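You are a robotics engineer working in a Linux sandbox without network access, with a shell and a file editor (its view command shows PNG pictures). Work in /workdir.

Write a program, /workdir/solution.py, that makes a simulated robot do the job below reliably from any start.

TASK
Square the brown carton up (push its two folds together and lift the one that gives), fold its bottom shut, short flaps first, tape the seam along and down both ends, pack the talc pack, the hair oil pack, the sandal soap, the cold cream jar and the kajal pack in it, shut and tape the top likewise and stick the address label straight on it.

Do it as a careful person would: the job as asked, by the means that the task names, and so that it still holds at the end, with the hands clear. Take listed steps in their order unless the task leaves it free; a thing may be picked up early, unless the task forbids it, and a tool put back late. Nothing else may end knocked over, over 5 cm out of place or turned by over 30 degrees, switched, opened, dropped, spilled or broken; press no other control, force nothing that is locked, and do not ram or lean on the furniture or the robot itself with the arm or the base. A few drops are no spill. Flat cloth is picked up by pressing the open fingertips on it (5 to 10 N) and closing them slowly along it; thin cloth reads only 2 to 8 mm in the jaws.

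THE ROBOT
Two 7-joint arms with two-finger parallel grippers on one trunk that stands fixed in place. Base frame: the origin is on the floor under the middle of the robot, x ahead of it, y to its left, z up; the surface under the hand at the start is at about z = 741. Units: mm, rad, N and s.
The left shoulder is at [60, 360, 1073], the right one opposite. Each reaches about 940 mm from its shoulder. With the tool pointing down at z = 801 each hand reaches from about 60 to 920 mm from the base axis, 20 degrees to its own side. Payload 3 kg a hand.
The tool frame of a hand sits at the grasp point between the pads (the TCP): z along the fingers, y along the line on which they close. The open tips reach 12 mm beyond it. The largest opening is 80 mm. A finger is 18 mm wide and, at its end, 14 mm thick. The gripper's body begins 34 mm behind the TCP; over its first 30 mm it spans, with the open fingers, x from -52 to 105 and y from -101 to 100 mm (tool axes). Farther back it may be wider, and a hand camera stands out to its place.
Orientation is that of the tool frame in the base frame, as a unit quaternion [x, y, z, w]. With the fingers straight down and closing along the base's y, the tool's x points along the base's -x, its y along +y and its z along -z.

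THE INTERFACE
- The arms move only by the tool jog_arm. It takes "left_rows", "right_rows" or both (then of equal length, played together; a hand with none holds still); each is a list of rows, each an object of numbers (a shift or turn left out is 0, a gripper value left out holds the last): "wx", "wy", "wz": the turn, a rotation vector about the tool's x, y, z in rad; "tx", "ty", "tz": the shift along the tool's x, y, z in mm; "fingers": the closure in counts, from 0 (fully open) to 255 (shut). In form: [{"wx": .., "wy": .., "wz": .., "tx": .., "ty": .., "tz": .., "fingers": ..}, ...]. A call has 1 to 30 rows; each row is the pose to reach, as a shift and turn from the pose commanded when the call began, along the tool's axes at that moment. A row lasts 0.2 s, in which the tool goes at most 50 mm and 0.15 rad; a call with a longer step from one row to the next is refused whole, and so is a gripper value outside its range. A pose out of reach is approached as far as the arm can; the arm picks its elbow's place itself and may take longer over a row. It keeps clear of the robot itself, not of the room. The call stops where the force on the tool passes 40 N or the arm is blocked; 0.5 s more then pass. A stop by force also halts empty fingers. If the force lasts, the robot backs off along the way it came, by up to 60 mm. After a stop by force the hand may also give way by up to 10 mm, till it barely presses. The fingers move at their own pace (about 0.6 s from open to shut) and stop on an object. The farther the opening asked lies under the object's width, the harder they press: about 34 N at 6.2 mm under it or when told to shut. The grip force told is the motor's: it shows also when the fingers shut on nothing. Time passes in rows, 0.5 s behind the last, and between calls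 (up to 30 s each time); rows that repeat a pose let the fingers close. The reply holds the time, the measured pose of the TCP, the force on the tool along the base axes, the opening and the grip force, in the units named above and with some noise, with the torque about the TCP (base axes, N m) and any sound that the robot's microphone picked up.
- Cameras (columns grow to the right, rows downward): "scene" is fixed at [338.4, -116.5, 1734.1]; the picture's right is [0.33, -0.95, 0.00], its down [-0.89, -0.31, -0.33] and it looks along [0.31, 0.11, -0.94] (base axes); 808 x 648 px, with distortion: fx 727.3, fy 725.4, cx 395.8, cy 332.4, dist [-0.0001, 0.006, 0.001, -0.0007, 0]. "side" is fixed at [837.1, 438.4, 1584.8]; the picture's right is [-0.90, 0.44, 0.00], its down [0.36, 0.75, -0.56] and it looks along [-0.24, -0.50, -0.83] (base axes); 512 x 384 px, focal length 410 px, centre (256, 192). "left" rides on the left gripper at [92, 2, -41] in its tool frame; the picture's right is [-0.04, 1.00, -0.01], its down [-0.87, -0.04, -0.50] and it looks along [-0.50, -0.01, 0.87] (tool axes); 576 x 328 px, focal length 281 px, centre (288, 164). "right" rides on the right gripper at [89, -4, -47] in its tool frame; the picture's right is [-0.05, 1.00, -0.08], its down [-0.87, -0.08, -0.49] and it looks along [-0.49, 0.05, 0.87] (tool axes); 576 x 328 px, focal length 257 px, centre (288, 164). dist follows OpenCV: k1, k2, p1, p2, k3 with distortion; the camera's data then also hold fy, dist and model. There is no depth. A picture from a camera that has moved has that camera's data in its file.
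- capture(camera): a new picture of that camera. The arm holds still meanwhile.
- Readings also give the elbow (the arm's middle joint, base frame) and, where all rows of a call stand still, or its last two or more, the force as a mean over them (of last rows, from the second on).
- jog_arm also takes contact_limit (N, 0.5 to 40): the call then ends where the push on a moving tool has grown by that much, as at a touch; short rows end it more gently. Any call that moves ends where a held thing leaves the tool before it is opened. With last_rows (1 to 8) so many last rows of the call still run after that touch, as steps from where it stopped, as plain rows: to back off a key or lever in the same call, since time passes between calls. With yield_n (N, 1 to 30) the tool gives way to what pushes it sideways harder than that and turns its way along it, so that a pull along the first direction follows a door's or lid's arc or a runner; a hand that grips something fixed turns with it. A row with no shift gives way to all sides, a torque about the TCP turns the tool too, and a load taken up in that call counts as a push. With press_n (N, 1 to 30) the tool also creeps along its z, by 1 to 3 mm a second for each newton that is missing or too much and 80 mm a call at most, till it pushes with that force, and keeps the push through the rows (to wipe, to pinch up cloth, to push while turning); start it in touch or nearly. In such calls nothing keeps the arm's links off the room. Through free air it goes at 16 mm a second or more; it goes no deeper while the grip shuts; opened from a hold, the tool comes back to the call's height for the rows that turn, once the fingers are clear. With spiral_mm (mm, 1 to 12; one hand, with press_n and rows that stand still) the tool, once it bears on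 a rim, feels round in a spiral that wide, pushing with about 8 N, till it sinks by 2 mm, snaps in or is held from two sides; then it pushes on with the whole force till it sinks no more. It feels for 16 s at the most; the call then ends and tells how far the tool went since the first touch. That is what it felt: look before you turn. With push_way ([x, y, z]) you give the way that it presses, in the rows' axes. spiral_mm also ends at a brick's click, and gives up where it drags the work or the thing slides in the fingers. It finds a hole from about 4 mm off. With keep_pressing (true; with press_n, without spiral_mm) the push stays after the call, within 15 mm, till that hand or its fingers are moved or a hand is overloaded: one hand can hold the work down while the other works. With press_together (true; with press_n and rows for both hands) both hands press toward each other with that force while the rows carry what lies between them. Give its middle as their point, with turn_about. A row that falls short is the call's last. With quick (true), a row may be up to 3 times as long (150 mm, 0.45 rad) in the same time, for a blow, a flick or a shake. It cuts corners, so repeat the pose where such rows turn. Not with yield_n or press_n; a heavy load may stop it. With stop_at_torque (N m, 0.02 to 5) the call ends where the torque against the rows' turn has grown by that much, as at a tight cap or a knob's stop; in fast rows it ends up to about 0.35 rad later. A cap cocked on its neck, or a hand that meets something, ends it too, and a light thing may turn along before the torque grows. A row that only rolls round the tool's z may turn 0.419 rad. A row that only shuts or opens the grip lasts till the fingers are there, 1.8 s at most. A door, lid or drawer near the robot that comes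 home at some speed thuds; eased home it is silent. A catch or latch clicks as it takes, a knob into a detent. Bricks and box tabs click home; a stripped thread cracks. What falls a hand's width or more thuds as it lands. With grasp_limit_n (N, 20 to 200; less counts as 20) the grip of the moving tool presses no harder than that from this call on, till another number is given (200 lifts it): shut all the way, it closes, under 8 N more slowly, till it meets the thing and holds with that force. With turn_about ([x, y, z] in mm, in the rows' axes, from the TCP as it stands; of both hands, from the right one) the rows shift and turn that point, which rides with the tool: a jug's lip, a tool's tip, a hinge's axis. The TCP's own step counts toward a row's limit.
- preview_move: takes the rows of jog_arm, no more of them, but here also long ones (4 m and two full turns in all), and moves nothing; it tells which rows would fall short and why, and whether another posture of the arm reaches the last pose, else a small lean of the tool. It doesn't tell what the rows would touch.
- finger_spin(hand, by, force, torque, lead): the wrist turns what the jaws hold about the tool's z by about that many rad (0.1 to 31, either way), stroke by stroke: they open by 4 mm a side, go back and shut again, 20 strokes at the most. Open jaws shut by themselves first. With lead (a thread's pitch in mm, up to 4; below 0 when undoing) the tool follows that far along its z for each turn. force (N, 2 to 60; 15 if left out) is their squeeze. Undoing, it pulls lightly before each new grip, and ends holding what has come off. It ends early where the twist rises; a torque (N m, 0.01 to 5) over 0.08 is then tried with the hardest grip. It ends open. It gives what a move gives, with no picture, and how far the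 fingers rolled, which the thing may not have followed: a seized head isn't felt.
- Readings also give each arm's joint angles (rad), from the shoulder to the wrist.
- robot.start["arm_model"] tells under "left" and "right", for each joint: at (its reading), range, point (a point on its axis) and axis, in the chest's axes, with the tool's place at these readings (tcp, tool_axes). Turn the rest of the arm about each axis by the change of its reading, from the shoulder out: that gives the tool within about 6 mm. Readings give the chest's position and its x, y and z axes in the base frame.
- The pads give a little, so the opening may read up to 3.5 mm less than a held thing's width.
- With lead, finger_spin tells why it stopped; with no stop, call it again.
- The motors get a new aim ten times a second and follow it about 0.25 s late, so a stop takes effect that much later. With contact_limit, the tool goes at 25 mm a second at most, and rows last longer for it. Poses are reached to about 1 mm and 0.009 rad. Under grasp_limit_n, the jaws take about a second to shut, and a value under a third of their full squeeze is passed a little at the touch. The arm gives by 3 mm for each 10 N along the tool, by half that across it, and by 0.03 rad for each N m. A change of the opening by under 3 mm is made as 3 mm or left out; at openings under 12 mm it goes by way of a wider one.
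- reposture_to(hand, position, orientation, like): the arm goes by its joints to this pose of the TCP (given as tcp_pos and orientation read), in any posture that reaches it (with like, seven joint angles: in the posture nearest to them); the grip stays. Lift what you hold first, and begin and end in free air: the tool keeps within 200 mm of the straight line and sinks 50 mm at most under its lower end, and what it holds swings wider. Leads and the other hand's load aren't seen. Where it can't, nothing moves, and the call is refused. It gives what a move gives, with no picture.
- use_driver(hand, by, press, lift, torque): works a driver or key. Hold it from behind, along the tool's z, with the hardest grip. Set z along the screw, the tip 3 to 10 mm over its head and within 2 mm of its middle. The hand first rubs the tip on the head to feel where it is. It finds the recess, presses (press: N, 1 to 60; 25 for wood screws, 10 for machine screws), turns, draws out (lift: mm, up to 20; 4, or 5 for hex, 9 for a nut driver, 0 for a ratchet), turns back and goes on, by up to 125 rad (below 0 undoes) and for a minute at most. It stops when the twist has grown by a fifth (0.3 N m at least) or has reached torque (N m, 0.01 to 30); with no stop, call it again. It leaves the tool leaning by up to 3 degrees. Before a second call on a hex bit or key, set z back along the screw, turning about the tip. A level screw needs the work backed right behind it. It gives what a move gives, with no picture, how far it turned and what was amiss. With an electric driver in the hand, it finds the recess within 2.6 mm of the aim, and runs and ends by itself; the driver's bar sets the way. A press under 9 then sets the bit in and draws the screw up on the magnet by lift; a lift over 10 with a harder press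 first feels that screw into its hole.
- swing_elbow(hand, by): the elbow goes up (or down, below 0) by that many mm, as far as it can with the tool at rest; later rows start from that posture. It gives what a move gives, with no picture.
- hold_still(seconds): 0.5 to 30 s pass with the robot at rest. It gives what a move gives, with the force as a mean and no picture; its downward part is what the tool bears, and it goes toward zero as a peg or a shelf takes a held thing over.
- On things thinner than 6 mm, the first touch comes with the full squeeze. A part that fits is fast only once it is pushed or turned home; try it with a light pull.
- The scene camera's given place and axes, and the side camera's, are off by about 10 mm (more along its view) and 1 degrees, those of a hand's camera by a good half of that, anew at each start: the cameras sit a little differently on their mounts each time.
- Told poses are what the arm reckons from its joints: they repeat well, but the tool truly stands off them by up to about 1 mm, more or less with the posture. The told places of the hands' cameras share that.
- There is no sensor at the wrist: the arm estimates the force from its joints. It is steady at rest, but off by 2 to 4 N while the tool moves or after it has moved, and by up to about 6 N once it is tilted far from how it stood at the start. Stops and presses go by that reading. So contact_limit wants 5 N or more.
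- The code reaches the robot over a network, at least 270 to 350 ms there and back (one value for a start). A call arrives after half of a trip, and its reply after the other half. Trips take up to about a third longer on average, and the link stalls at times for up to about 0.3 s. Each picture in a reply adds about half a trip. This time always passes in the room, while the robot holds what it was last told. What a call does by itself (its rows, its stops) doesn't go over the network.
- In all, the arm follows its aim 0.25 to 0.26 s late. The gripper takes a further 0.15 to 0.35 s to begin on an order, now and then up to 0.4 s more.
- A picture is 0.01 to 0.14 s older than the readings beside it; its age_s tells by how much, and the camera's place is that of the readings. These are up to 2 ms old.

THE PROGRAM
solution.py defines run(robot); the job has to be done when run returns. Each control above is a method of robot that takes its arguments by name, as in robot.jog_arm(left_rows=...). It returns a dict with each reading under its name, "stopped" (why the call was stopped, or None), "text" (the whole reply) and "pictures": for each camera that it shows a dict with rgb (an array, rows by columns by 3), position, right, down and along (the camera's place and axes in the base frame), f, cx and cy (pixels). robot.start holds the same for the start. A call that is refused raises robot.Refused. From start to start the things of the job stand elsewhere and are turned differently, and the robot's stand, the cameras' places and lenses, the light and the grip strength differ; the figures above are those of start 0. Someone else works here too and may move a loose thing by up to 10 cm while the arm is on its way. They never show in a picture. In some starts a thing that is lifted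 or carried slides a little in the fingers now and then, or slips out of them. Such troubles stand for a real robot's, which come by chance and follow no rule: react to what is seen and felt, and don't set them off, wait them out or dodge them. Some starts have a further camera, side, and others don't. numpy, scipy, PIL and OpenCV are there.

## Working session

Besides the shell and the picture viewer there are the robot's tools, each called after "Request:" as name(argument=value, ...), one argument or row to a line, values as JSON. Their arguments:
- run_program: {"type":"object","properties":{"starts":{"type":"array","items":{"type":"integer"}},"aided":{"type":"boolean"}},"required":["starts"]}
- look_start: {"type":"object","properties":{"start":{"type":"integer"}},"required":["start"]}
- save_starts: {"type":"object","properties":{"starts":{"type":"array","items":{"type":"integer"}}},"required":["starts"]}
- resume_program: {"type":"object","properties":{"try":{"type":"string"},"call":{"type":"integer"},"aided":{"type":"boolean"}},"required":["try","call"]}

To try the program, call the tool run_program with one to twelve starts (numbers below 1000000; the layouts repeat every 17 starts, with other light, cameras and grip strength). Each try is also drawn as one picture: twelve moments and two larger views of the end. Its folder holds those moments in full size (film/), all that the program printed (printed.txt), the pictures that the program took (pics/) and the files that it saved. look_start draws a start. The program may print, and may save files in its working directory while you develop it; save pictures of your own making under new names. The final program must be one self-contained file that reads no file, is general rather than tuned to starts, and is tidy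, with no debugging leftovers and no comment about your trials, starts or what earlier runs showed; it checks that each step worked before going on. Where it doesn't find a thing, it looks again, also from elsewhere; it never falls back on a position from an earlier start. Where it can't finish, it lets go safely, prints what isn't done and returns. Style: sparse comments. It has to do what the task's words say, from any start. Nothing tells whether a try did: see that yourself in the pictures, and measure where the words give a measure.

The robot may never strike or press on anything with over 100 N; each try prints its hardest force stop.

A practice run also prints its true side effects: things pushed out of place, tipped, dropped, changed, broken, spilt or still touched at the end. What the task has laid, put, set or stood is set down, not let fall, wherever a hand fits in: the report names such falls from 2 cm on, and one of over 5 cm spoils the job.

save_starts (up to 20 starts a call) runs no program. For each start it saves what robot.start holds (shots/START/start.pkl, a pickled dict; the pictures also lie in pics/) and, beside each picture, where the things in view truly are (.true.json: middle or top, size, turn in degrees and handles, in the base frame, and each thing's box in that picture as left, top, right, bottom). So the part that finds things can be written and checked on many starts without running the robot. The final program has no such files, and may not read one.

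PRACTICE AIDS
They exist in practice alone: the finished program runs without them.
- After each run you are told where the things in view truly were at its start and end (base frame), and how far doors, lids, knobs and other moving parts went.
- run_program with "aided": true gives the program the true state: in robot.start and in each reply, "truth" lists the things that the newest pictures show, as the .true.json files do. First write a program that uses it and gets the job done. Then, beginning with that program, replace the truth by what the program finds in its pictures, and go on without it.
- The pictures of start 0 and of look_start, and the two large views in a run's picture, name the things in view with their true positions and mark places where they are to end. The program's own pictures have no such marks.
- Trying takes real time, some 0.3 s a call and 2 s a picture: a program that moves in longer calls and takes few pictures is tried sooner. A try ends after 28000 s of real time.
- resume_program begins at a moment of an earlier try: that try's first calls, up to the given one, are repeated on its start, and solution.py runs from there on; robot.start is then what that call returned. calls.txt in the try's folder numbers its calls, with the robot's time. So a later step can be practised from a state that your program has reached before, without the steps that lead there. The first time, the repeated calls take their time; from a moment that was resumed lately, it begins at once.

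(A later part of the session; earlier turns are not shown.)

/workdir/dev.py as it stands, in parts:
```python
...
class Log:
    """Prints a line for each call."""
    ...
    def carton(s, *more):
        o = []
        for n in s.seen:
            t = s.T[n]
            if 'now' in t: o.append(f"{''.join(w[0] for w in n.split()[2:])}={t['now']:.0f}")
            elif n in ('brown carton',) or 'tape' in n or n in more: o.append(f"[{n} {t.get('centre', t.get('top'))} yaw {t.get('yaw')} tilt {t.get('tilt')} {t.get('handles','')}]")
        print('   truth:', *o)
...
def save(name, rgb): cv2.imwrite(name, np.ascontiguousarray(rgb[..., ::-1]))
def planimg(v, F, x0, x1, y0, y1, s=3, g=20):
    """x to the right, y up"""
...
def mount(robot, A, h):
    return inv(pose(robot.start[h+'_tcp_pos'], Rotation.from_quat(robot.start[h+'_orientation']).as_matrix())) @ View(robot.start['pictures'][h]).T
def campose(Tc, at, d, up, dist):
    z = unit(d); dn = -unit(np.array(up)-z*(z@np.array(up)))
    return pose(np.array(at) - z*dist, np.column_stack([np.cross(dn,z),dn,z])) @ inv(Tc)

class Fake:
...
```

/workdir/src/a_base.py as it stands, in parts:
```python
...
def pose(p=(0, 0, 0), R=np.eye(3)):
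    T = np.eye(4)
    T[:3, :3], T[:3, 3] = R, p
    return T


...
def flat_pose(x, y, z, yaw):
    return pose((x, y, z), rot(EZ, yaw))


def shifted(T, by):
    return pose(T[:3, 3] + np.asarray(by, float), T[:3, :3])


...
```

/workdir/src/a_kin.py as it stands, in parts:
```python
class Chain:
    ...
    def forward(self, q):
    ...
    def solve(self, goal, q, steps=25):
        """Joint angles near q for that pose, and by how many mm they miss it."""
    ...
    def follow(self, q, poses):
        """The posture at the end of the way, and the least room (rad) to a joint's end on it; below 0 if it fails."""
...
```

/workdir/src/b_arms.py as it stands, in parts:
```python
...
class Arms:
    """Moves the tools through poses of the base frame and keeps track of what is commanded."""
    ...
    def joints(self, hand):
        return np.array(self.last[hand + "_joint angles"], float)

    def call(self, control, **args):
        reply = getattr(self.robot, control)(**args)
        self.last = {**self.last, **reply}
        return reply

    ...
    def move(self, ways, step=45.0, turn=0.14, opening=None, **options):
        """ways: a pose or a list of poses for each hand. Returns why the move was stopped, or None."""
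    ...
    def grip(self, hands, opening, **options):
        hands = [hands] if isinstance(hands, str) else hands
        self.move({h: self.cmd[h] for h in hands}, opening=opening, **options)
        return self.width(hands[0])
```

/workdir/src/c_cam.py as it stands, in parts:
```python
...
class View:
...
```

Request:
resume_program(
  try="010_start13",
  call=26,
  aided=true,
)

```text
start 13: the program ran to its end; ended at 86 s after 9 calls; force stops 0; side effects: none; picture: runs/011_start13/film.png
truly, at the start (base frame, mm): brown carton middle [754.0, -189.0, 735.0], turned -78.0 degrees; talc pack middle [846.0, -1.0, 747.0], turned -8.0 degrees; brown carton inside top [713.0, -198.0, 811.0], turned -78.0 degrees; hair oil pack middle [584.0, 14.0, 750.0], turned 125.0 degrees; sandal soap middle [597.0, 115.0, 746.0], turned 62.0 degrees; cold cream jar middle [683.0, 210.0, 751.0], turned -65.0 degrees; kajal pack middle [746.0, -17.0, 742.0], turned -84.0 degrees; address label middle [827.0, 122.0, 808.0], turned -84.0 degrees; brown carton front bottom flap middle [670.0, -207.0, 735.0], turned to 0.0 degrees (shut 90.0, open 0.0); brown carton left bottom flap middle [666.0, -172.0, 741.0], turned to 0.0 degrees (shut 90.0, open 0.0); brown carton back bottom flap middle [701.0, -353.0, 744.0], turned to 0.0 degrees (shut 90.0, open 0.0); brown carton right bottom flap middle [712.0, -387.0, 737.0], turned to -0.0 degrees (shut 90.0, open 0.0); label feeder middle [853.0, 125.0, 770.0], turned -84.0 degrees; brown carton left wall middle [747.0, -155.0, 741.0], turned to 2.0 degrees (shut 90.0, open 0.0); brown carton back wall middle [785.0, -336.0, 744.0], turned to 178.0 degrees (shut 90.0, open 0.0); brown carton left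 top flap middle [828.0, -138.0, 741.0], turned to 0.0 degrees (shut 90.0, open 0.0)
truly, at the end (base frame, mm): brown carton middle [682.0, -239.0, 735.0], turned -85.0 degrees; talc pack middle [846.0, -1.0, 747.0], turned -8.0 degrees; brown carton inside top [640.0, -243.0, 811.0], turned -85.0 degrees; hair oil pack middle [584.0, 14.0, 750.0], turned 125.0 degrees; sandal soap middle [597.0, 115.0, 746.0], turned 62.0 degrees; cold cream jar middle [683.0, 210.0, 751.0], turned -65.0 degrees; kajal pack middle [746.0, -17.0, 742.0], turned -84.0 degrees; address label middle [827.0, 122.0, 808.0], turned -84.0 degrees; brown carton left wall middle [677.0, -178.0, 794.0], turned to 48.4 degrees (shut 90.0, open 0.0); brown carton right wall middle [696.0, -400.0, 791.0], turned to 48.4 degrees (shut 90.0, open 0.0); brown carton left top flap middle [759.0, -171.0, 794.0], turned to 0.0 degrees (shut 90.0, open 0.0); brown carton left bottom flap middle [595.0, -185.0, 794.0], turned to 0.0 degrees (shut 90.0, open 0.0); brown carton right bottom flap middle [614.0, -407.0, 791.0], turned to -0.0 degrees (shut 90.0, open 0.0); brown carton right top flap middle [778.0, -393.0, 791.0], turned to -0.0 degrees (shut 90.0, open 0.0); brown carton back wall middle [691.0, -338.0, 851.0], turned to 131.6 degrees (shut 90.0, open 0.0); brown carton front top flap middle [768.0, -232.0, 735.0], turned to 0.0 degrees (shut 90.0, open 0.0)
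truly, parts that move: brown carton front bottom flap turns from 90 (shut) to 0 (open) degrees: 0 at the start, 0 to 0 on the way, 0 at the end; brown carton left bottom flap turns from 90 (shut) to 0 (open) degrees: 0 at the start, 0 to 0 on the way, 0 at the end; brown carton back bottom flap turns from 90 (shut) to 0 (open) degrees: 0 at the start, 0 to 0 on the way, 0 at the end; brown carton right bottom flap turns from 90 (shut) to 0 (open) degrees: -0 at the start, -0 to -0 on the way, -0 at the end; brown carton left wall turns from 90 (shut) to 0 (open) degrees: 2 at the start, 2 to 106.3 on the way, 48.4 at the end; brown carton back wall turns from 90 (shut) to 0 (open) degrees: 178 at the start, 73.7 to 178 on the way, 131.6 at the end; brown carton left top flap turns from 90 (shut) to 0 (open) degrees: 0 at the start, 0 to 0 on the way, 0 at the end; brown carton right wall turns from 90 (shut) to 0 (open) degrees: 2 at the start, 2 to 106.3 on the way, 48.4 at the end
  [1] 52.5 jog_arm  R [ 690.2 -353.6  899.6] F[ 0.8 -3.   0.7] w50.0  
   truth: [brown carton [685.0, -268.0, 737.0] yaw -85.0 tilt 1 ] lw=102 rw=102 lbf=0 ltf=0 rbf=-0 bw=78 rtf=-0 bbf=0
  [2] 54.1 jog_arm  R [ 690.3 -372.4  899. ] F[ 1.4 -0.8  0.7] w50.0  
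   truth: [brown carton [683.0, -251.0, 735.0] yaw -85.0 tilt 0 ] lw=89 rw=89 ltf=0 lbf=0 rbf=-0 bw=91 rtf=-0 bbf=0
  [3] 56.0 jog_arm  R [ 690.4 -397.   898. ] F[ 0.6 -0.9  0.6] w50.0  
   truth: [brown carton [682.0, -239.0, 735.0] yaw -85.0 tilt 0 ] bw=131 lw=49 rw=49 bbf=0 btf=0 ltf=0 lbf=0 rbf=-0
  [4] 58.3 jog_arm  R [ 691.1 -426.5  887.8] F[ 1.9 -0.6 -0.2] w50.0  
   truth: [brown carton [682.0, -239.0, 735.0] yaw -85.0 tilt 0 ] bw=132 rw=48 lw=48 bbf=0 rbf=-0 ltf=0 lbf=0 btf=0
  [5] 60.8 jog_arm  R [ 690.9 -456.9  867.9] F[-0.2 -0.9  0.6] w50.0  
   truth: [brown carton [682.0, -239.0, 735.0] yaw -85.0 tilt 0 ] rw=48 lw=48 rbf=-0 bw=132 ltf=0 lbf=0 rtf=-0 bbf=0
  [6] 63.2 jog_arm  R [ 691.9 -497.2  867.4] F[-0.1 -1.2  0.3] w50.0  
   truth: [brown carton [682.0, -239.0, 735.0] yaw -85.0 tilt 0 ] lw=48 rw=48 ltf=0 lbf=0 rbf=-0 rtf=-0 bw=132 ftf=0
  [7] None capture side  
  [8] 74.7 hold_still  L [669.4 -90.1 746.6] F[ 1.1  0.6 -1.4] w50.0 R [ 691.9 -496.9  867.3] F[-0.1 -1.4  0.4] w50.0  
   truth: [brown carton [682.0, -239.0, 735.0] yaw -85.0 tilt 0 ] lw=48 rw=48 ltf=0 lbf=0 rbf=-0 rtf=-0 bw=132 ftf=0
  [9] 85.6 hold_still  L [669.4 -90.1 746.6] F[ 1.2  0.5 -1.6] w50.0 R [ 691.9 -496.9  867.3] F[ 0.  -1.2  0.4] w50.0  
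   truth: [brown carton [682.0, -239.0, 735.0] yaw -85.0 tilt 0 ] lw=48 rw=48 ltf=0 lbf=0 rbf=-0 rtf=-0 bw=132 ftf=0
```

```bash
cd /workdir
cat > solution.py <<'E'
import sys; sys.path.insert(0,'/workdir')
from dev import *
def run(robot):
    robot = Log(robot, False); A = Arms(robot)
    Tc = mount(robot, A, 'right')
    A.move({'right': campose(Tc,(520,230,1050),(0,1,-0.25),(0,0,1),420)})
    ims=[]
    for yaw in (0,90):
        T=flat_pose(520,230,950,yaw)@pose(R=DOWN)
        A.move({'left': T})
        v=View(A.call('capture', camera='right')['pictures']['right'])
        ims.append(planimg(v,pose((520,230,950),np.column_stack([EX,EZ,-EY])),-200,140,-30,330,2.2))
    save('/workdir/v/a.png',np.hstack(ims))
E
python3 - <<'E'
from dev import *
r=Fake(13);A=Arms(r);Tc=mount(r,A,'right')
for up in ((0,0,1),(0,0,-1),(1,0,0),(-1,0,0)):
    T=campose(Tc,(520,230,1050),(0,1,-0.25),up,420); print(up,T[:3,3],T[:3,2],A.chain['right'].follow(A.joints('right'),[T]))
E
```

```text
(0, 0, 1) [ 524.3  -98.5 1087.2] [-0.   0.9  0.4] (array([0. , 0.3, 0.1, 2.4, 1.8, 1.9, 0.4]), np.float64(0.6782060514941448))
(0, 0, -1) [ 515.7  -77.3 1171.8] [ 0.   0.6 -0.8] (array([ 0.6, -0.2, -0.2,  2.2,  0.7,  1. , -1.6]), np.float64(0.5546847166390414))
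(1, 0, 0) [ 476.4  -89.  1125.3] [ 0.6  0.8 -0.2] (array([-0. , -0.3,  0.5,  2.9,  0. , -0.6, -1.1]), np.float64(-13.694325044840992))
(-1, 0, 0) [ 563.6  -86.9 1133.6] [-0.6  0.8 -0.2] (array([ 0.1,  0.4,  0. ,  1.7,  1.1,  1.9, -0.6]), np.float64(0.709642078629031))
```

Request:
run_program(
  starts=[13],
)

```text
start 13: the program ran to its end; ended at 10 s after 5 calls; force stops 0; side effects: none; picture: runs/012_start13/film.png
truly, at the start (base frame, mm): brown carton middle [754.0, -189.0, 735.0], turned -78.0 degrees; talc pack middle [846.0, -1.0, 747.0], turned -8.0 degrees; brown carton inside top [713.0, -198.0, 811.0], turned -78.0 degrees; hair oil pack middle [584.0, 14.0, 750.0], turned 125.0 degrees; sandal soap middle [597.0, 115.0, 746.0], turned 62.0 degrees; cold cream jar middle [683.0, 210.0, 751.0], turned -65.0 degrees; kajal pack middle [746.0, -17.0, 742.0], turned -84.0 degrees; address label middle [827.0, 122.0, 808.0], turned -84.0 degrees; brown carton front bottom flap middle [670.0, -207.0, 735.0], turned to 0.0 degrees (shut 90.0, open 0.0); brown carton left bottom flap middle [666.0, -172.0, 741.0], turned to 0.0 degrees (shut 90.0, open 0.0); brown carton back bottom flap middle [701.0, -353.0, 744.0], turned to 0.0 degrees (shut 90.0, open 0.0); brown carton right bottom flap middle [712.0, -387.0, 737.0], turned to -0.0 degrees (shut 90.0, open 0.0); label feeder middle [853.0, 125.0, 770.0], turned -84.0 degrees; brown carton left wall middle [747.0, -155.0, 741.0], turned to 2.0 degrees (shut 90.0, open 0.0); brown carton back wall middle [785.0, -336.0, 744.0], turned to 178.0 degrees (shut 90.0, open 0.0); brown carton left top flap middle [828.0, -138.0, 741.0], turned to 0.0 degrees (shut 90.0,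 open 0.0)
truly, at the end (base frame, mm): brown carton middle [754.0, -189.0, 735.0], turned -78.0 degrees; talc pack middle [846.0, -1.0, 747.0], turned -8.0 degrees; brown carton inside top [713.0, -198.0, 811.0], turned -78.0 degrees; hair oil pack middle [584.0, 14.0, 750.0], turned 125.0 degrees; sandal soap middle [597.0, 115.0, 746.0], turned 62.0 degrees; cold cream jar middle [683.0, 210.0, 751.0], turned -65.0 degrees; kajal pack middle [746.0, -17.0, 742.0], turned -84.0 degrees; address label middle [827.0, 122.0, 808.0], turned -84.0 degrees; brown carton left bottom flap middle [666.0, -172.0, 741.0], turned to 0.0 degrees (shut 90.0, open 0.0); label feeder middle [853.0, 125.0, 770.0], turned -84.0 degrees; brown carton front bottom flap middle [670.0, -207.0, 735.0], turned to 0.0 degrees (shut 90.0, open 0.0); brown carton left wall middle [747.0, -155.0, 741.0], turned to 2.0 degrees (shut 90.0, open 0.0)
truly, parts that move: brown carton front bottom flap turns from 90 (shut) to 0 (open) degrees: 0 at the start, 0 to 0 on the way, 0 at the end; brown carton left bottom flap turns from 90 (shut) to 0 (open) degrees: 0 at the start, 0 to 0 on the way, 0 at the end; brown carton back bottom flap turns from 90 (shut) to 0 (open) degrees: 0 at the start, 0 to 0 on the way, 0 at the end; brown carton right bottom flap turns from 90 (shut) to 0 (open) degrees: -0 at the start, -0 to -0 on the way, -0 at the end; brown carton left wall turns from 90 (shut) to 0 (open) degrees: 2 at the start, 2 to 2 on the way, 2 at the end; brown carton back wall turns from 90 (shut) to 0 (open) degrees: 178 at the start, 178 to 178 on the way, 178 at the end; brown carton left top flap turns from 90 (shut) to 0 (open) degrees: 0 at the start, 0 to 0 on the way, 0 at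 the end
  [1] 4.1 jog_arm  R [ 524.   -99.1 1087.2] F[ 0.2 -1.6  2.3] w80.0  
  [2] 5.6 jog_arm  L [519.8 230.2 949.5] F[ 2.1 -0.1 -0.4] w80.0  
  [3] None capture right  
  [4] 9.5 jog_arm  L [520.1 230.2 949.7] F[ 2.2 -0.5 -1.2] w80.0  
  [5] None capture right
```

View /workdir/v/a.png

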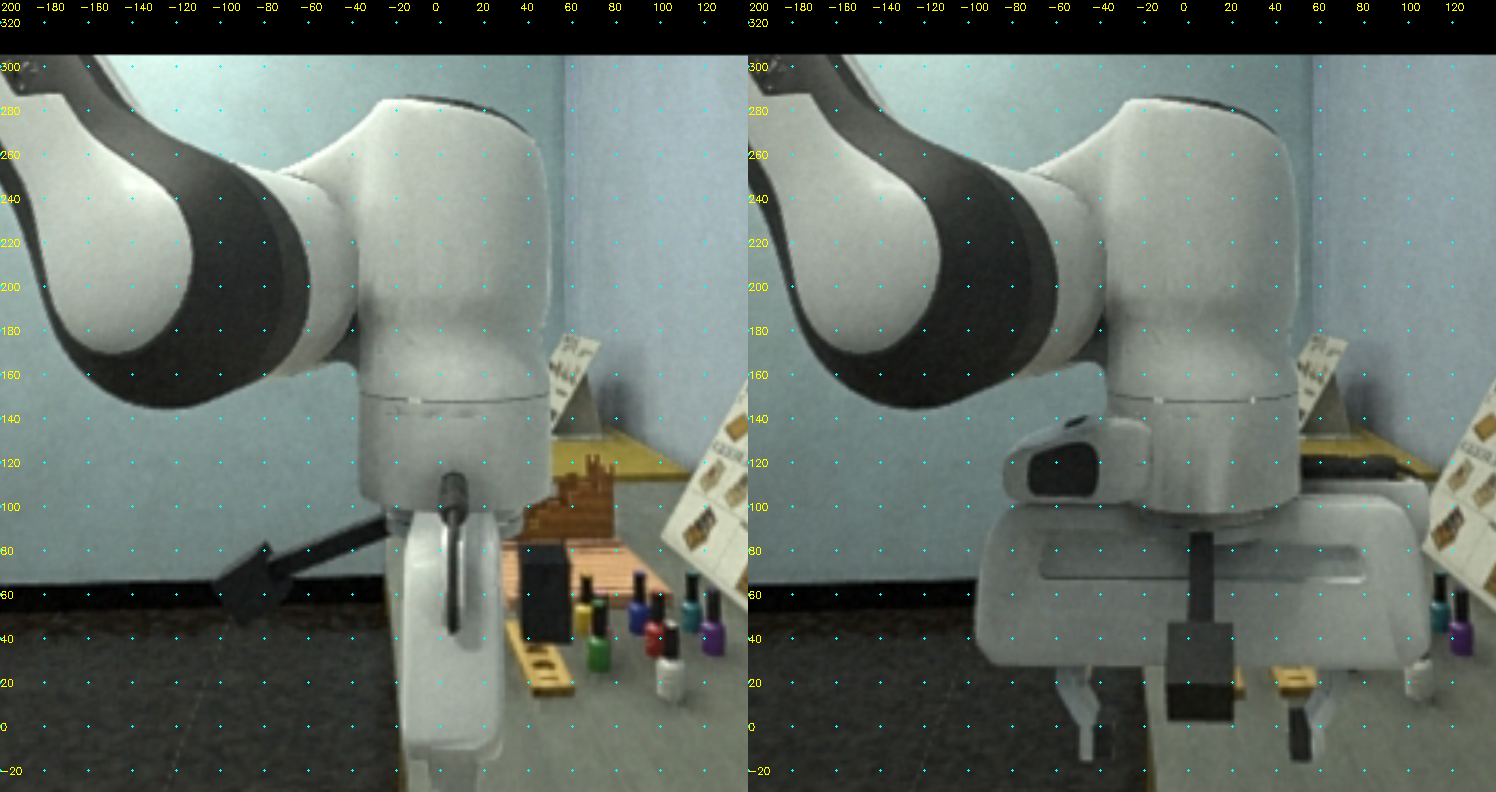

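```bash
cd /workdir
cat > solution.py <<'E'
import sys; sys.path.insert(0,'/workdir')
from dev import *
def run(robot):
    robot = Log(robot, False); A = Arms(robot)
    H = pose((45,0,-3.5), aim(-EZ,-EX))
    def gun(p,th,travel=-EX):
        x = -np.cos(rad(th))*travel - np.sin(rad(th))*EZ
        z = np.cross(-EZ,-travel)
        return pose(p,np.column_stack([x,np.cross(z,x),z]))@pose((-234,32,0))@H
    def shot(*cs):
        for c in cs: A.call('capture', camera=c)
    A.move({'right':[shifted(A.cmd['right'],(0,-150,200)), gun((820,-340,830),90)]})
    A.move({'left':pose((740,-150,790),rot(EX,-30)@aim(-EZ,EY))})
    A.move({'left':pose((740,-150,750),rot(EX,-20)@aim(-EZ,EY))},contact_limit=6)
    A.move({'left':A.cmd['left']},press_n=15,keep_pressing=True)
    A.move({'right':gun((820,-340,770),90)},step=20)
    A.move({'right':gun((820,-340,740),90)},contact_limit=5)
    z = (A.cmd['right']@inv(H)@pose((234,-32,0)))[2,3]; print('roller z',z); robot.carton()
    z-=2
    for x in (820,800,760,700):
        A.move({'right':gun((x,-340,z),90)},step=8); print(A.last['right_ft_torque'])
    robot.carton(); shot('side','left','scene')
    for th in (100,110,120,126):
        A.move({'right':gun((700,-340,z),th)},step=10); print(th,A.last['right_ft_torque'])
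    shot('side','left')
    for dz in (10,30,60):
        A.move({'right':gun((700,-340,z+dz),126)},step=8)
    robot.carton(); shot('side','left','scene')
E
```

```text
(no output)
```

Request:
resume_program(
  try="005_start13",
  call=8,
  aided=true,
)

```text
start 13: the program ran to its end; ended at 53 s after 25 calls; force stops 0; side effects: parcel gun is still touched; picture: runs/013_start13/film.png
truly, at the start (base frame, mm): brown carton middle [754.0, -189.0, 735.0], turned -78.0 degrees; talc pack middle [846.0, -1.0, 747.0], turned -8.0 degrees; brown carton inside top [713.0, -198.0, 811.0], turned -78.0 degrees; hair oil pack middle [584.0, 14.0, 750.0], turned 125.0 degrees; sandal soap middle [597.0, 115.0, 746.0], turned 62.0 degrees; cold cream jar middle [683.0, 210.0, 751.0], turned -65.0 degrees; kajal pack middle [746.0, -17.0, 742.0], turned -84.0 degrees; address label middle [827.0, 122.0, 808.0], turned -84.0 degrees; brown carton front bottom flap middle [670.0, -207.0, 735.0], turned to 0.0 degrees (shut 90.0, open 0.0); brown carton left bottom flap middle [666.0, -172.0, 741.0], turned to 0.0 degrees (shut 90.0, open 0.0); brown carton back bottom flap middle [701.0, -353.0, 744.0], turned to 0.0 degrees (shut 90.0, open 0.0); brown carton right bottom flap middle [712.0, -387.0, 737.0], turned to -0.0 degrees (shut 90.0, open 0.0); label feeder middle [853.0, 125.0, 770.0], turned -84.0 degrees; brown carton left wall middle [747.0, -155.0, 741.0], turned to 2.0 degrees (shut 90.0, open 0.0); brown carton back wall middle [785.0, -336.0, 744.0], turned to 178.0 degrees (shut 90.0, open 0.0); brown carton left top flap middle [828.0, -138.0, 741.0], turned to 0.0 degrees (shut 90.0, open 0.0)
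truly, at the end (base frame, mm): brown carton middle [754.0, -189.0, 735.0], turned -78.0 degrees; talc pack middle [846.0, -1.0, 747.0], turned -8.0 degrees; brown carton inside top [713.0, -198.0, 811.0], turned -78.0 degrees; hair oil pack middle [584.0, 14.0, 750.0], turned 125.0 degrees; sandal soap middle [597.0, 115.0, 746.0], turned 62.0 degrees; cold cream jar middle [683.0, 210.0, 751.0], turned -65.0 degrees; kajal pack middle [746.0, -17.0, 742.0], turned -84.0 degrees; address label middle [827.0, 122.0, 808.0], turned -84.0 degrees; brown carton left wall middle [747.0, -155.0, 741.0], turned to 2.0 degrees (shut 90.0, open 0.0); red tape gun middle [763.0, -334.0, 997.0], turned 168.0 degrees; brown carton left bottom flap middle [666.0, -172.0, 741.0], turned to 0.0 degrees (shut 90.0, open 0.0); brown carton left top flap middle [828.0, -138.0, 741.0], turned to 0.0 degrees (shut 90.0, open 0.0); brown carton front bottom flap middle [670.0, -207.0, 735.0], turned to 0.0 degrees (shut 90.0, open 0.0); brown carton front top flap middle [839.0, -171.0, 735.0], turned to 0.0 degrees (shut 90.0, open 0.0); brown carton back wall middle [785.0, -336.0, 744.0], turned to 178.0 degrees (shut 90.0, open 0.0); brown carton back bottom flap middle [701.0, -353.0, 744.0], turned to 0.0 degrees (shut 90.0, open 0.0)
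truly, parts that move: brown carton front bottom flap turns from 90 (shut) to 0 (open) degrees: 0 at the start, 0 to 0 on the way, 0 at the end; brown carton left bottom flap turns from 90 (shut) to 0 (open) degrees: 0 at the start, 0 to 0 on the way, 0 at the end; brown carton back bottom flap turns from 90 (shut) to 0 (open) degrees: 0 at the start, 0 to 0 on the way, 0 at the end; brown carton right bottom flap turns from 90 (shut) to 0 (open) degrees: -0 at the start, -0 to -0 on the way, -0 at the end; brown carton left wall turns from 90 (shut) to 0 (open) degrees: 2 at the start, 2 to 2 on the way, 2 at the end; brown carton back wall turns from 90 (shut) to 0 (open) degrees: 178 at the start, 178 to 178 on the way, 178 at the end; brown carton left top flap turns from 90 (shut) to 0 (open) degrees: 0 at the start, 0 to 0 on the way, 0 at the end; brown carton back top flap turns from 90 (shut) to 0 (open) degrees: 0 at the start, 0 to 0 on the way, 0 at the end
0.09, 0.04]
  [10] 39.8 jog_arm  R [ 774.4 -331.1 1036.4] F[-1.2 -0.6 -0.4] w22.0  right hand out of reach, approached as far as the arm can: row 1 (row 1: joint 2, 7 at its end (1 is at the shoulder); short by 6.0 mm and 0.105 rad)
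[-0.15, -0.09, 0.03]
   truth: [brown carton [754.0, -189.0, 735.0] yaw -78.0 tilt 0 ] lw=2 [red tape gun [759.0, -336.0, 988.0] yaw 164.0 tilt 80 [[796.0, -341.0, 1075.0]]] lbf=0 ltf=0 fbf=0 ftf=0 bw=178 bbf=0
  [11] None capture side  
  [12] None capture left  
  [13] None capture scene  
  [14] 42.7 jog_arm  R [ 773.4 -330.8 1038.8] F[-1.4 -0.6  0. ] w22.0  right hand out of reach, approached as far as the arm can: row 1 (row 1: joint 2, 7 at its end (1 is at the shoulder); short by 4.0 mm and 0.122 rad)
100 [-0.19, -0.26, -0.04]
  [15] 44.0 jog_arm  R [ 773.8 -330.8 1039.2] F[-1.7 -0.7 -0.1] w22.0  right hand out of reach, approached as far as the arm can: row 1 (row 1: joint 2, 7 at its end (1 is at the shoulder); short by 5.0 mm and 0.122 rad)
110 [-0.25, -0.15, -0.07]
  [16] 45.2 jog_arm  R [ 774.  -330.2 1039.9] F[-1.7 -0.7 -0.3] w22.0  right hand out of reach, approached as far as the arm can: row 1 (row 1: joint 2, 7 at its end (1 is at the shoulder); short by 9.0 mm and 0.105 rad)
120 [-0.23, -0.15, 0.05]
  [17] 46.5 jog_arm  R [ 775.5 -329.8 1040.9] F[-1.4 -0.6 -0.6] w22.0  right hand out of reach, approached as far as the arm can: row 1 (row 1: joint 2, 7 at its end (1 is at the shoulder); short by 8.0 mm and 0.07 rad)
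126 [-0.14, -0.09, 0.04]
  [18] None capture side  
  [19] None capture left  
  [20] 48.9 jog_arm  R [ 776.7 -329.4 1042. ] F[-1.1 -1.  -1. ] w22.0  right hand out of reach, approached as far as the arm can: row 1 (row 1: joint 2, 7 at its end (1 is at the shoulder); short by 7.0 mm and 0.052 rad)
  [21] 50.2 jog_arm  R [ 777.9 -329.1 1043.1] F[-0.5 -1.4 -0.8] w22.0  right hand out of reach, approached as far as the arm can: row 1 (row 1: joint 2, 7 at its end (1 is at the shoulder); short by 6.0 mm and 0.052 rad)
  [22] 51.4 jog_arm  R [ 779.7 -328.4 1045.3] F[-1.1 -1.4 -0.6] w22.0  right hand out of reach, approached as far as the arm can: row 1 (row 1: joint 2, 7 at its end (1 is at the shoulder); short by 6.0 mm and 0.052 rad)
   truth: [brown carton [754.0, -189.0, 735.0] yaw -78.0 tilt 0 ] lw=2 [red tape gun [763.0, -334.0, 997.0] yaw 168.0 tilt 79 [[803.0, -337.0, 1083.0]]] lbf=0 ltf=0 fbf=0 ftf=0 bw=178 bbf=0
  [23] None capture side  
  [24] None capture left  
  [25] None capture scene
```

```bash
cd /workdir; head -3 runs/013_start13/printed.txt | cut -c1-250; cat >> dev.py <<'E'
def postures(C, poses, n=60, seed=0):
    rng=np.random.default_rng(seed); out=[]
    for _ in range(n):
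        q=rng.uniform(C.low*.7,C.high*.7); q[0]*=.6; q[2]*=.7
        q,m=C.solve(poses[0],q,60)
        if m>1: continue
        for k in range(8): q,m=C.solve(poses[0],q)
        qe,room=C.follow(q,poses)
        out.append((room,q,qe,C.forward(q)[1][3],C.forward(qe)[1][3]))
    return sorted(out,key=lambda o:-o[0])
E
python3 - <<'E'
from dev import *
A=Arms(Fake(13)); C=A.chain['right']
for side in (-1,1):
  for lean in (0,25):
    H = pose((45,0,-3.5), rot(EY,-lean)@aim(-EZ,side*EX))
    def gun(p,th,travel):
        x = -np.cos(rad(th))*travel - np.sin(rad(th))*EZ
        z = np.cross(-EZ,-travel)
        return pose(p,np.column_stack([x,np.cross(z,x),z]))@pose((-234,32,0))@H
    for a in (45,90,120,150,180,-90):
        t=rot(EZ,a)@EX; c=np.array([640,-250,740+130])
        P=[gun(c-t*126-50*EZ,110,t),gun(c-t*126+12*EZ,110,t),gun(c+t*126+12*EZ,40,t),gun(c+t*126-60*EZ,20,t)]
        o=postures(C,P,30)
        print(side,lean,a,'direct %.2f'%C.follow(np.array([-.4,1,0,1.2,0,.9,-.9 if side<0 else 2]),P)[1], *(('%.2f'%o[0][0],)+o[0][1:] if o else ()))
E
```

```text
  [1] 25.7 jog_arm  R [ 773.8 -335.  1029.7] F[-1.3  0.1 -0.6] w22.0  right hand out of reach, approached as far as the arm can: row 23 (row 23: joint 2, 7 at its end (1 is at the shoulder); short by 3.0 mm and 0.035 rad)
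  [2] 30.0 jog_arm  L [ 740.1 -150.4  790.5] F[-0.8  0.   1.4] w80.0  
  [3] 31.0 jog_arm  L [ 739.6 -149.5  786.1] F[-0.9  0.1  0.4] w80.0  left hand out of reach, approached as far as the arm can: row 1 (row 1: the arm is stretched; short by 15.0 mm and 0.07 rad)
-1 0 45 direct -3.86 -3.07 [-1.3 -1.5  2.1  2.8  1.4 -0.4 -2.1] [-2.3 -1.7  1.9  0.6 -0.4  1.2 -2.5] [  51.5  -33.7 1061.6] [ 316.6 -166.9 1013.6]
-1 0 90 direct -45.78 -30.47 [-0.   0.2 -0.2  2.5  2.9  1.1  0.5] [ 0.3 -0.  -0.4  2.5  2.9  0.9  0.3] [ 191.5 -381.6 1371.3] [ 137.6 -372.2 1390.1]
-1 0 120 direct -2.68 -12.77 [-1.3  1.5  1.2  1.7 -1.7 -0.4 -2.7] [-1.4  1.7  1.5  2.1 -2.9  0.1 -2.1] [ 229.1 -638.9 1055.3] [ 186.4 -656.2 1018.8]
-1 0 150 direct -14.25 0.17 [ 2.2 -1.1 -2.1  1.5  1.   0.8  1.3] [ 2.1 -0.6 -2.   2.9  2.2  1.1 -1.6] [ 303.2 -553.1 1174.3] [ 232.1 -510.9 1306.1]
-1 0 180 direct -24.79
-1 0 -90 direct -15.41
-1 25 45 direct -10.71 -10.64 [-1.2 -1.5  1.8  2.7  2.3  0.3 -3.3] [-2.2 -1.5  1.9  0.6 -0.   1.5 -2.5] [  12.4  -37.2 1086.8] [ 317.2 -159.  1083.9]
-1 25 90 direct -18.03 0.30 [-1.7  1.3  1.4  2.2 -2.6  0.3 -1.6] [ 0.1  1.   0.9  1.8 -2.3  1.7 -2.1] [  86.9 -679.9 1133. ] [ 345.6 -261.5 1197.1]
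-1 25 120 direct -7.06 -7.05 [ 2.1 -1.1 -2.2  1.3 -2.7 -0.6 -1.3] [ 2.1 -1.1 -2.   1.3 -2.9 -0.6 -1.1] [ 281.9 -581.7 1164.2] [ 270.8 -579.  1192.5]
-1 25 150 direct -3.84 -23.61 [-0.2  0.8 -0.1  1.3  1.3  1.3  1.5] [ 1.6 -0.7 -1.4  2.9  2.9  0.8 -1.6] [ 337.4 -408.6 1238.5] [ 151.8 -536.  1332.5]
-1 25 180 direct -6.72
-1 25 -90 direct -23.58
1 0 45 direct -3.13 -1.50 [ 1.5 -1.7 -2.   3.   2.6  2.1  1.8] [ 1.8 -1.7 -1.7  2.8  2.9  2.2  1.6] [  98.8 -673.6  990.6] [ 213.4 -641.7 1011.5]
1 0 90 direct -31.90 -23.93 [ 1.6 -0.5 -1.9  2.4  2.8  0.9 -3.1] [ 1.5 -0.8 -1.6  2.5  2.9  0.8 -3.6] [ 148.7 -531.6 1336.5] [ 117.  -604.6 1281.8]
1 0 120 direct -28.02 -12.69 [-1.3  1.5  1.2  1.7 -1.7 -0.4  0.5] [-1.4  1.7  1.5  2.1 -2.9  0.1  1.1] [ 228.6 -639.1 1053.8] [ 186.4 -656.2 1018.8]
1 0 150 direct -30.10 -6.93 [-1.   1.3  1.2  1.5  0.7  0.7 -1.7] [-1.4  1.7  1.4  3.   0.  -0.6 -2.7] [ 292.6 -582.2 1129.6] [ 193.2 -652.2 1013.4]
1 0 180 direct -67.58
1 0 -90 direct -7.74
1 25 45 direct -10.68 -10.67 [ 1.8  0.9 -1.4  3.   0.4 -0.6  1.2] [ 0.9  1.5 -1.3  0.6 -0.1  1.5  0.7] [  90.3 -100.8 1269.4] [ 317.3 -159.1 1084.3]
1 25 90 direct -6.26 0.31 [-1.7  1.3  1.4  2.2 -2.6  0.3  1.6] [ 0.1  1.   0.9  1.8 -2.3  1.8  1. ] [  86.4 -680.3 1131. ] [ 346.3 -262.2 1196.3]
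1 25 120 direct -19.22 -7.35 [-1.   1.1  1.   1.3 -2.7 -0.6  1.9] [-1.1  1.1  1.1  1.3 -2.9 -0.6  2.1] [ 282.  -581.9 1163.6] [ 270.7 -579.8 1191.3]
1 25 150 direct -78.99 -28.66 [-1.   1.4  1.3  1.4 -0.1  0.8 -1.1] [-1.4  1.   1.7  2.9  0.2 -0.6 -1.8] [ 299.7 -577.6 1116.4] [ 180.9 -597.2 1262.2]
1 25 180 direct -89.11
1 25 -90 direct -43.11
```

```bash
cd /workdir; python3 - <<'E'
from dev import *
A=Arms(Fake(13)); C=A.chain['right']
for lean,gx in ((40,-5),(70,-50)):
    H = pose((gx,0,4), rot(EY,-lean)@aim(-EZ,EX))
    def gun(p,th,travel):
        x = -np.cos(rad(th))*travel - np.sin(rad(th))*EZ
        z = np.cross(-EZ,-travel)
        return pose(p,np.column_stack([x,np.cross(z,x),z]))@pose((-234,32,0))@H
    for G in (flat_pose(804,-709,762,63),flat_pose(700,-550,762,-35),flat_pose(860,-680,762,60)):
        for roll in (0,10,20,30):
            o=postures(C,[G@pose(R=rot(EX,-roll))@H],20)
            if o: print('pick',lean,roll,'%.2f'%o[0][0],o[0][1]); break
    for a in (0,45,90,120,150,180,210,-90):
        t=rot(EZ,a)@EX; c=np.array([640,-250,740+130])
        P=[gun(c-t*126-50*EZ,100,t),gun(c-t*126+12*EZ,100,t),gun(c+t*126+12*EZ,40,t),gun(c+t*126-60*EZ,20,t)]
        o=postures(C,P,30)
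        print(lean,a, *(('%.2f'%o[0][0],)+o[0][1:] if o else ()))
E
cat > solution.py <<'E'
import sys; sys.path.insert(0,'/workdir')
from dev import *
def run(robot):
    robot = Log(robot, False); A = Arms(robot)
    def shot(*cs):
        for c in cs: A.call('capture', camera=c)
    A.move({'right':pose((700,-650,900),DOWN)}); shot('right')
    t = robot.T['red tape gun']; G = flat_pose(*t['handles'][0], t['yaw']); print(t)
    H = pose((-5,0,4), rot(EY,-40)@aim(-EZ,EX))
    A.move({'right':flat_pose(700,-650,900,100)@pose(R=DOWN)})
    assert not A.move({'right': shifted(G@H,(0,0,50))}, opening=45)
    A.move({'right': G@H}, contact_limit=8)
    A.grip('right', 0); print(A.last['right_grip_force'])
    A.move({'right': shifted(A.cmd['right'],(-50,50,200))}, step=25); shot('right'); robot.carton()
    def gun(p,th,travel=-EX):
        x = -np.cos(rad(th))*travel - np.sin(rad(th))*EZ
        z = np.cross(-EZ,-travel)
        return pose(p,np.column_stack([x,np.cross(z,x),z]))@pose((-234,32,0))@H
    y=-330
    assert not A.move({'right':gun((780,y,830),70)})
    A.move({'left':pose((700,-170,790),rot(EZ,-30)@rot(EX,-35)@aim(-EZ,-EY))})
    A.move({'left':shifted(A.cmd['left'],(0,0,-40))},contact_limit=6)
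    A.move({'left':shifted(A.cmd['left'],(0,0,-5))})
    A.move({'right':gun((780,y,770),70)},step=20)
    A.move({'right':gun((780,y,740),70)},contact_limit=5)
    z = (A.cmd['right']@inv(H)@pose((234,-32,0)))[2,3]; print('roller z',z); robot.carton()
    z-=3
    for x in (780,760,720,660):
        A.move({'right':gun((x,y,z),70)},step=8); print(A.last['right_ft_torque'])
    robot.carton(); shot('side','left','scene')
    for th in (90,100,110,120,126):
        A.move({'right':[gun((660,y,z),th-5),gun((660,y,z),th)]},step=10); print(th,A.last['right_ft_torque'])
    shot('side','left')
    for dz in (10,30,60):
        A.move({'right':gun((660,y,z+dz),126)},step=8)
    robot.carton(); shot('side','left','scene')
E
```

```text
pick 40 20 0.30 [-0.8  1.4  0.6  0.8  0.2  0.8  1. ]
pick 40 0 0.76 [-0.4  0.8  0.1  1.8 -2.1  0.2 -0.9]
pick 40 30 0.13 [ 2.4 -1.5 -2.4  0.7  0.2  0.7  1. ]
40 0 -51.92 [ 2.1 -0.7 -1.2  2.4 -1.1  2.  -3.4] [ 2.5 -1.2 -1.4  1.7 -1.4  2.6 -3.6] [ 210.9 -481.3 1336.2] [ 344.5 -468.9 1190.7]
40 45 -10.37 [-1.1 -0.5  1.4  2.4  2.4 -0.4 -1.3] [-1.4 -0.6  1.5  2.1  2.9 -0.6 -1.9] [  70.  -201.5 1358.5] [ 111.6 -178.5 1339.7]
40 90 0.36 [ 1.4 -0.4 -1.6  2.5 -0.1 -0.2 -0.1] [-1.5 -1.3  2.1  1.5 -0.4  1.   0.6] [ 122.1 -483.  1369.2] [ 113.6  -42.9 1130.2]
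40 120 0.49 [ 1.7 -1.2 -1.6  2.  -1.   0.5 -0.1] [ 1.7  0.4 -0.7  2.3 -1.7  1.   1.4] [ 179.2 -647.8 1171.3] [  87.6 -160.6 1330.3]
40 150 -4.36 [ 2.1 -1.2 -1.7  1.5 -0.4  0.9 -0.9] [ 0.7 -0.4 -0.2  3.  -0.  -0.6 -0.9] [ 284.9 -577.3 1167.4] [  43.8 -391.5 1397.8]
40 180
40 210
40 -90
pick 70 0 0.32 [ 0.8  1.1 -0.9  2.  -2.5  0.5  0.6]
70 0 -12.83 [ 1.9 -1.2 -1.   2.4 -1.1  1.9 -3.4] [ 2.5 -1.5 -1.   1.7 -1.5  2.5 -3.6] [ 203.6 -603.2 1237.1] [ 352.6 -491.4 1134.5]
70 45 -32.83 [ 0.8 -0.8 -0.8  2.6 -0.9  0.9  1.4] [ 0.7  1.  -0.7  0.6 -0.   1.9  0.9] [ -23.1 -523.9 1343.1] [ 326.3 -203.8 1179.8]
70 90 -1.88 [-1.2 -0.1  1.   2.2  0.4  0.8 -0.5] [-1.9 -1.3  2.1  0.6  0.   1.8  0.4] [ 131.3 -353.1 1391.7] [ 243.2  -93.6 1119.2]
70 120 0.80 [ 1.9 -0.8 -1.8  1.6 -0.5  1.1 -0.3] [ 1.6  0.6 -0.5  1.9 -0.9  1.3  0.9] [ 222.1 -555.7 1278.2] [  90.9 -121.6 1294.2]
70 150 0.00 [-0.3  0.8  0.4  0.9  0.1  1.4 -1. ] [-0.  -1.4  1.9  2.9  0.6  0.4 -0.1] [ 332.6 -416.  1244.1] [-252.1 -266.4 1094.8]
70 180
70 210
70 -90 -8.82 [ 0.5  0.7 -0.   0.9  0.   1.9 -2.6] [ 0.5  0.8  0.   0.6  0.   2.1 -2.6] [ 300.8 -228.6 1250.3] [ 315.3 -224.1 1224.9]
```

Request:
run_program(
  starts=[14],
  aided=true,
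)

```text
start 14: the program crashed; ended at 11 s after 4 calls; force stops 0; side effects: none; picture: runs/014_start14/film.png
truly, at the start (base frame, mm): brown carton middle [717.0, -241.0, 734.0], turned -99.0 degrees; talc pack middle [871.0, -22.0, 749.0], turned 4.0 degrees; brown carton inside top [675.0, -234.0, 811.0], turned -99.0 degrees; hair oil pack middle [681.0, -21.0, 752.0], turned 75.0 degrees; sandal soap middle [763.0, -20.0, 747.0], turned -100.0 degrees; cold cream jar middle [623.0, 105.0, 750.0], turned -47.0 degrees; kajal pack middle [699.0, 149.0, 743.0], turned 87.0 degrees; address label middle [790.0, 111.0, 808.0], turned -88.0 degrees; brown carton back bottom flap middle [607.0, -375.0, 743.0], turned to 0.0 degrees (shut 90.0, open 0.0); brown carton right bottom flap middle [606.0, -410.0, 737.0], turned to -0.0 degrees (shut 90.0, open 0.0); brown carton front bottom flap middle [632.0, -227.0, 734.0], turned to 0.0 degrees (shut 90.0, open 0.0); brown carton back wall middle [693.0, -389.0, 743.0], turned to 178.0 degrees (shut 90.0, open 0.0); brown carton right wall middle [687.0, -423.0, 737.0], turned to 2.0 degrees (shut 90.0, open 0.0); brown carton left bottom flap middle [641.0, -193.0, 741.0], turned to 0.0 degrees (shut 90.0, open 0.0); label feeder middle [816.0, 112.0, 770.0], turned -88.0 degrees; brown carton left wall middle [723.0, -206.0, 741.0], turned to 2.0 degrees (shut 90.0, open 0.0)
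truly, at the end (base frame, mm): brown carton middle [717.0, -241.0, 734.0], turned -99.0 degrees; talc pack middle [871.0, -22.0, 749.0], turned 4.0 degrees; brown carton inside top [675.0, -234.0, 811.0], turned -99.0 degrees; hair oil pack middle [681.0, -21.0, 752.0], turned 75.0 degrees; sandal soap middle [763.0, -20.0, 747.0], turned -100.0 degrees; cold cream jar middle [623.0, 105.0, 750.0], turned -47.0 degrees; kajal pack middle [699.0, 149.0, 743.0], turned 87.0 degrees; address label middle [790.0, 111.0, 808.0], turned -88.0 degrees; red tape gun middle [806.0, -663.0, 761.0], turned 25.0 degrees; brown carton right top flap middle [768.0, -437.0, 737.0], turned to -0.0 degrees (shut 90.0, open 0.0); brown carton right wall middle [687.0, -423.0, 737.0], turned to 2.0 degrees (shut 90.0, open 0.0); brown carton back top flap middle [778.0, -403.0, 743.0], turned to 0.0 degrees (shut 90.0, open 0.0); brown carton back wall middle [693.0, -389.0, 743.0], turned to 178.0 degrees (shut 90.0, open 0.0); brown carton right bottom flap middle [606.0, -410.0, 737.0], turned to -0.0 degrees (shut 90.0, open 0.0); label feeder middle [816.0, 112.0, 770.0], turned -88.0 degrees; brown carton back bottom flap middle [607.0, -375.0, 743.0], turned to 0.0 degrees (shut 90.0, open 0.0)
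truly, parts that move: brown carton back bottom flap turns from 90 (shut) to 0 (open) degrees: 0 at the start, 0 to 0 on the way, 0 at the end; brown carton right bottom flap turns from 90 (shut) to 0 (open) degrees: -0 at the start, -0 to -0 on the way, -0 at the end; brown carton front bottom flap turns from 90 (shut) to 0 (open) degrees: 0 at the start, 0 to 0 on the way, 0 at the end; brown carton back wall turns from 90 (shut) to 0 (open) degrees: 178 at the start, 178 to 178 on the way, 178 at the end; brown carton right wall turns from 90 (shut) to 0 (open) degrees: 2 at the start, 2 to 2 on the way, 2 at the end; brown carton left bottom flap turns from 90 (shut) to 0 (open) degrees: 0 at the start, 0 to 0 on the way, 0 at the end; brown carton left wall turns from 90 (shut) to 0 (open) degrees: 2 at the start, 2 to 2 on the way, 2 at the end; brown carton right top flap turns from 90 (shut) to 0 (open) degrees: -0 at the start, -0 to -0 on the way, -0 at the end
  [1] 2.5 jog_arm  R [ 700.9 -651.   900.1] F[1.6 2.2 0.6] w79.9  
  [2] None capture right  
{'name': 'red tape gun', 'centre': [806.0, -663.0, 761.0], 'size': [307.0, 125.0, 58.0], 'yaw': 25.0, 'tilt': 0, 'foot_top_z': [732.0, 790.0], 'handles': [[728.0, -717.0, 761.0]]}
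  [3] 6.4 jog_arm  R [ 699.9 -650.   899.7] F[1.5 0.9 0.2] w79.9  
  [4] 10.9 jog_arm  R [ 722.6 -714.4  818.4] F[ 1.1  1.9 -2.4] w45.0  right hand out of reach, approached as far as the arm can: row 14 (row 14: joint 2, 7 at its end (1 is at the shoulder); short by 6.0 mm and 0.087 rad)
Traceback (most recent call last):
  File "solution.py", line 11, in run
    assert not A.move({'right': shifted(G@H,(0,0,50))}, opening=45)
           ^^^^^^^^^^^^^^^^^^^^^^^^^^^^^^^^^^^^^^^^^^^^^^^^^^^^^^^^
AssertionError
```

```bash
cd /workdir; cat >> dev.py <<'E'
def repo(A,h,poses):
    o=[o for o in postures(A.chain[h],poses,40) if min(o[3][2],o[4][2])>1090]
    q0=A.joints(h)
    o.sort(key=lambda o:-min(o[0],.4)+.03*np.abs(o[1]-q0).sum())
    T=poses[0]
    r=A.call('reposture_to',hand=h,position=T[:3,3].tolist(),orientation=Rotation.from_matrix(T[:3,:3]).as_quat().tolist(),like=o[0][1].tolist())
    A.cmd[h]=T
    print('   posture',round(o[0][0],2),o[0][1],'got',A.joints(h))
E
python3 - <<'E'
s=open('solution.py').read()
s=s.replace("    A.move({'right':flat_pose(700,-650,900,100)@pose(R=DOWN)})\n","    repo(A,'right',[shifted(G@H,(0,0,130)),G@H])\n")
s=s.replace("travel=-EX","travel=rot(EZ,100)@EX")
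a=s.index("    y=-330")
s=s[:a]+'''    P=lambda s,z:(665-0.1736*s,-440+.985*s,z)
    repo(A,'right',[gun(P(0,830),70),gun(P(0,755),70),gun(P(120,755),70),gun(P(120,755),126)])
    A.move({'left':pose((680,-160,790),rot(EZ,35)@rot(EX,-35)@aim(-EZ,-EY))})
    A.move({'left':shifted(A.cmd['left'],(0,0,-40))},contact_limit=6)
    A.move({'left':shifted(A.cmd['left'],(0,0,-5))})
    A.move({'right':gun(P(0,770),70)},step=20)
    A.move({'right':gun(P(0,740),70)},contact_limit=5)
    z = (A.cmd['right']@inv(H)@pose((234,-32,0)))[2,3]; print('roller z',z); robot.carton()
    z-=3
    for x in (0,20,60,120):
        A.move({'right':gun(P(x,z),70 if x<50 else 85)},step=8); print(A.last['right_ft_torque'])
    robot.carton(); shot('side','left','scene')
    for th in (90,100,110,120,126):
        A.move({'right':[gun(P(120,z),th-5),gun(P(120,z),th)]},step=10); print(th,A.last['right_ft_torque'])
    shot('side','left')
    for dz in (10,30,60):
        A.move({'right':gun(P(120,z+dz),126)},step=8)
    robot.carton(); shot('side','left','scene')
'''
open('solution.py','w').write(s)
E
```

```text
(no output)
```

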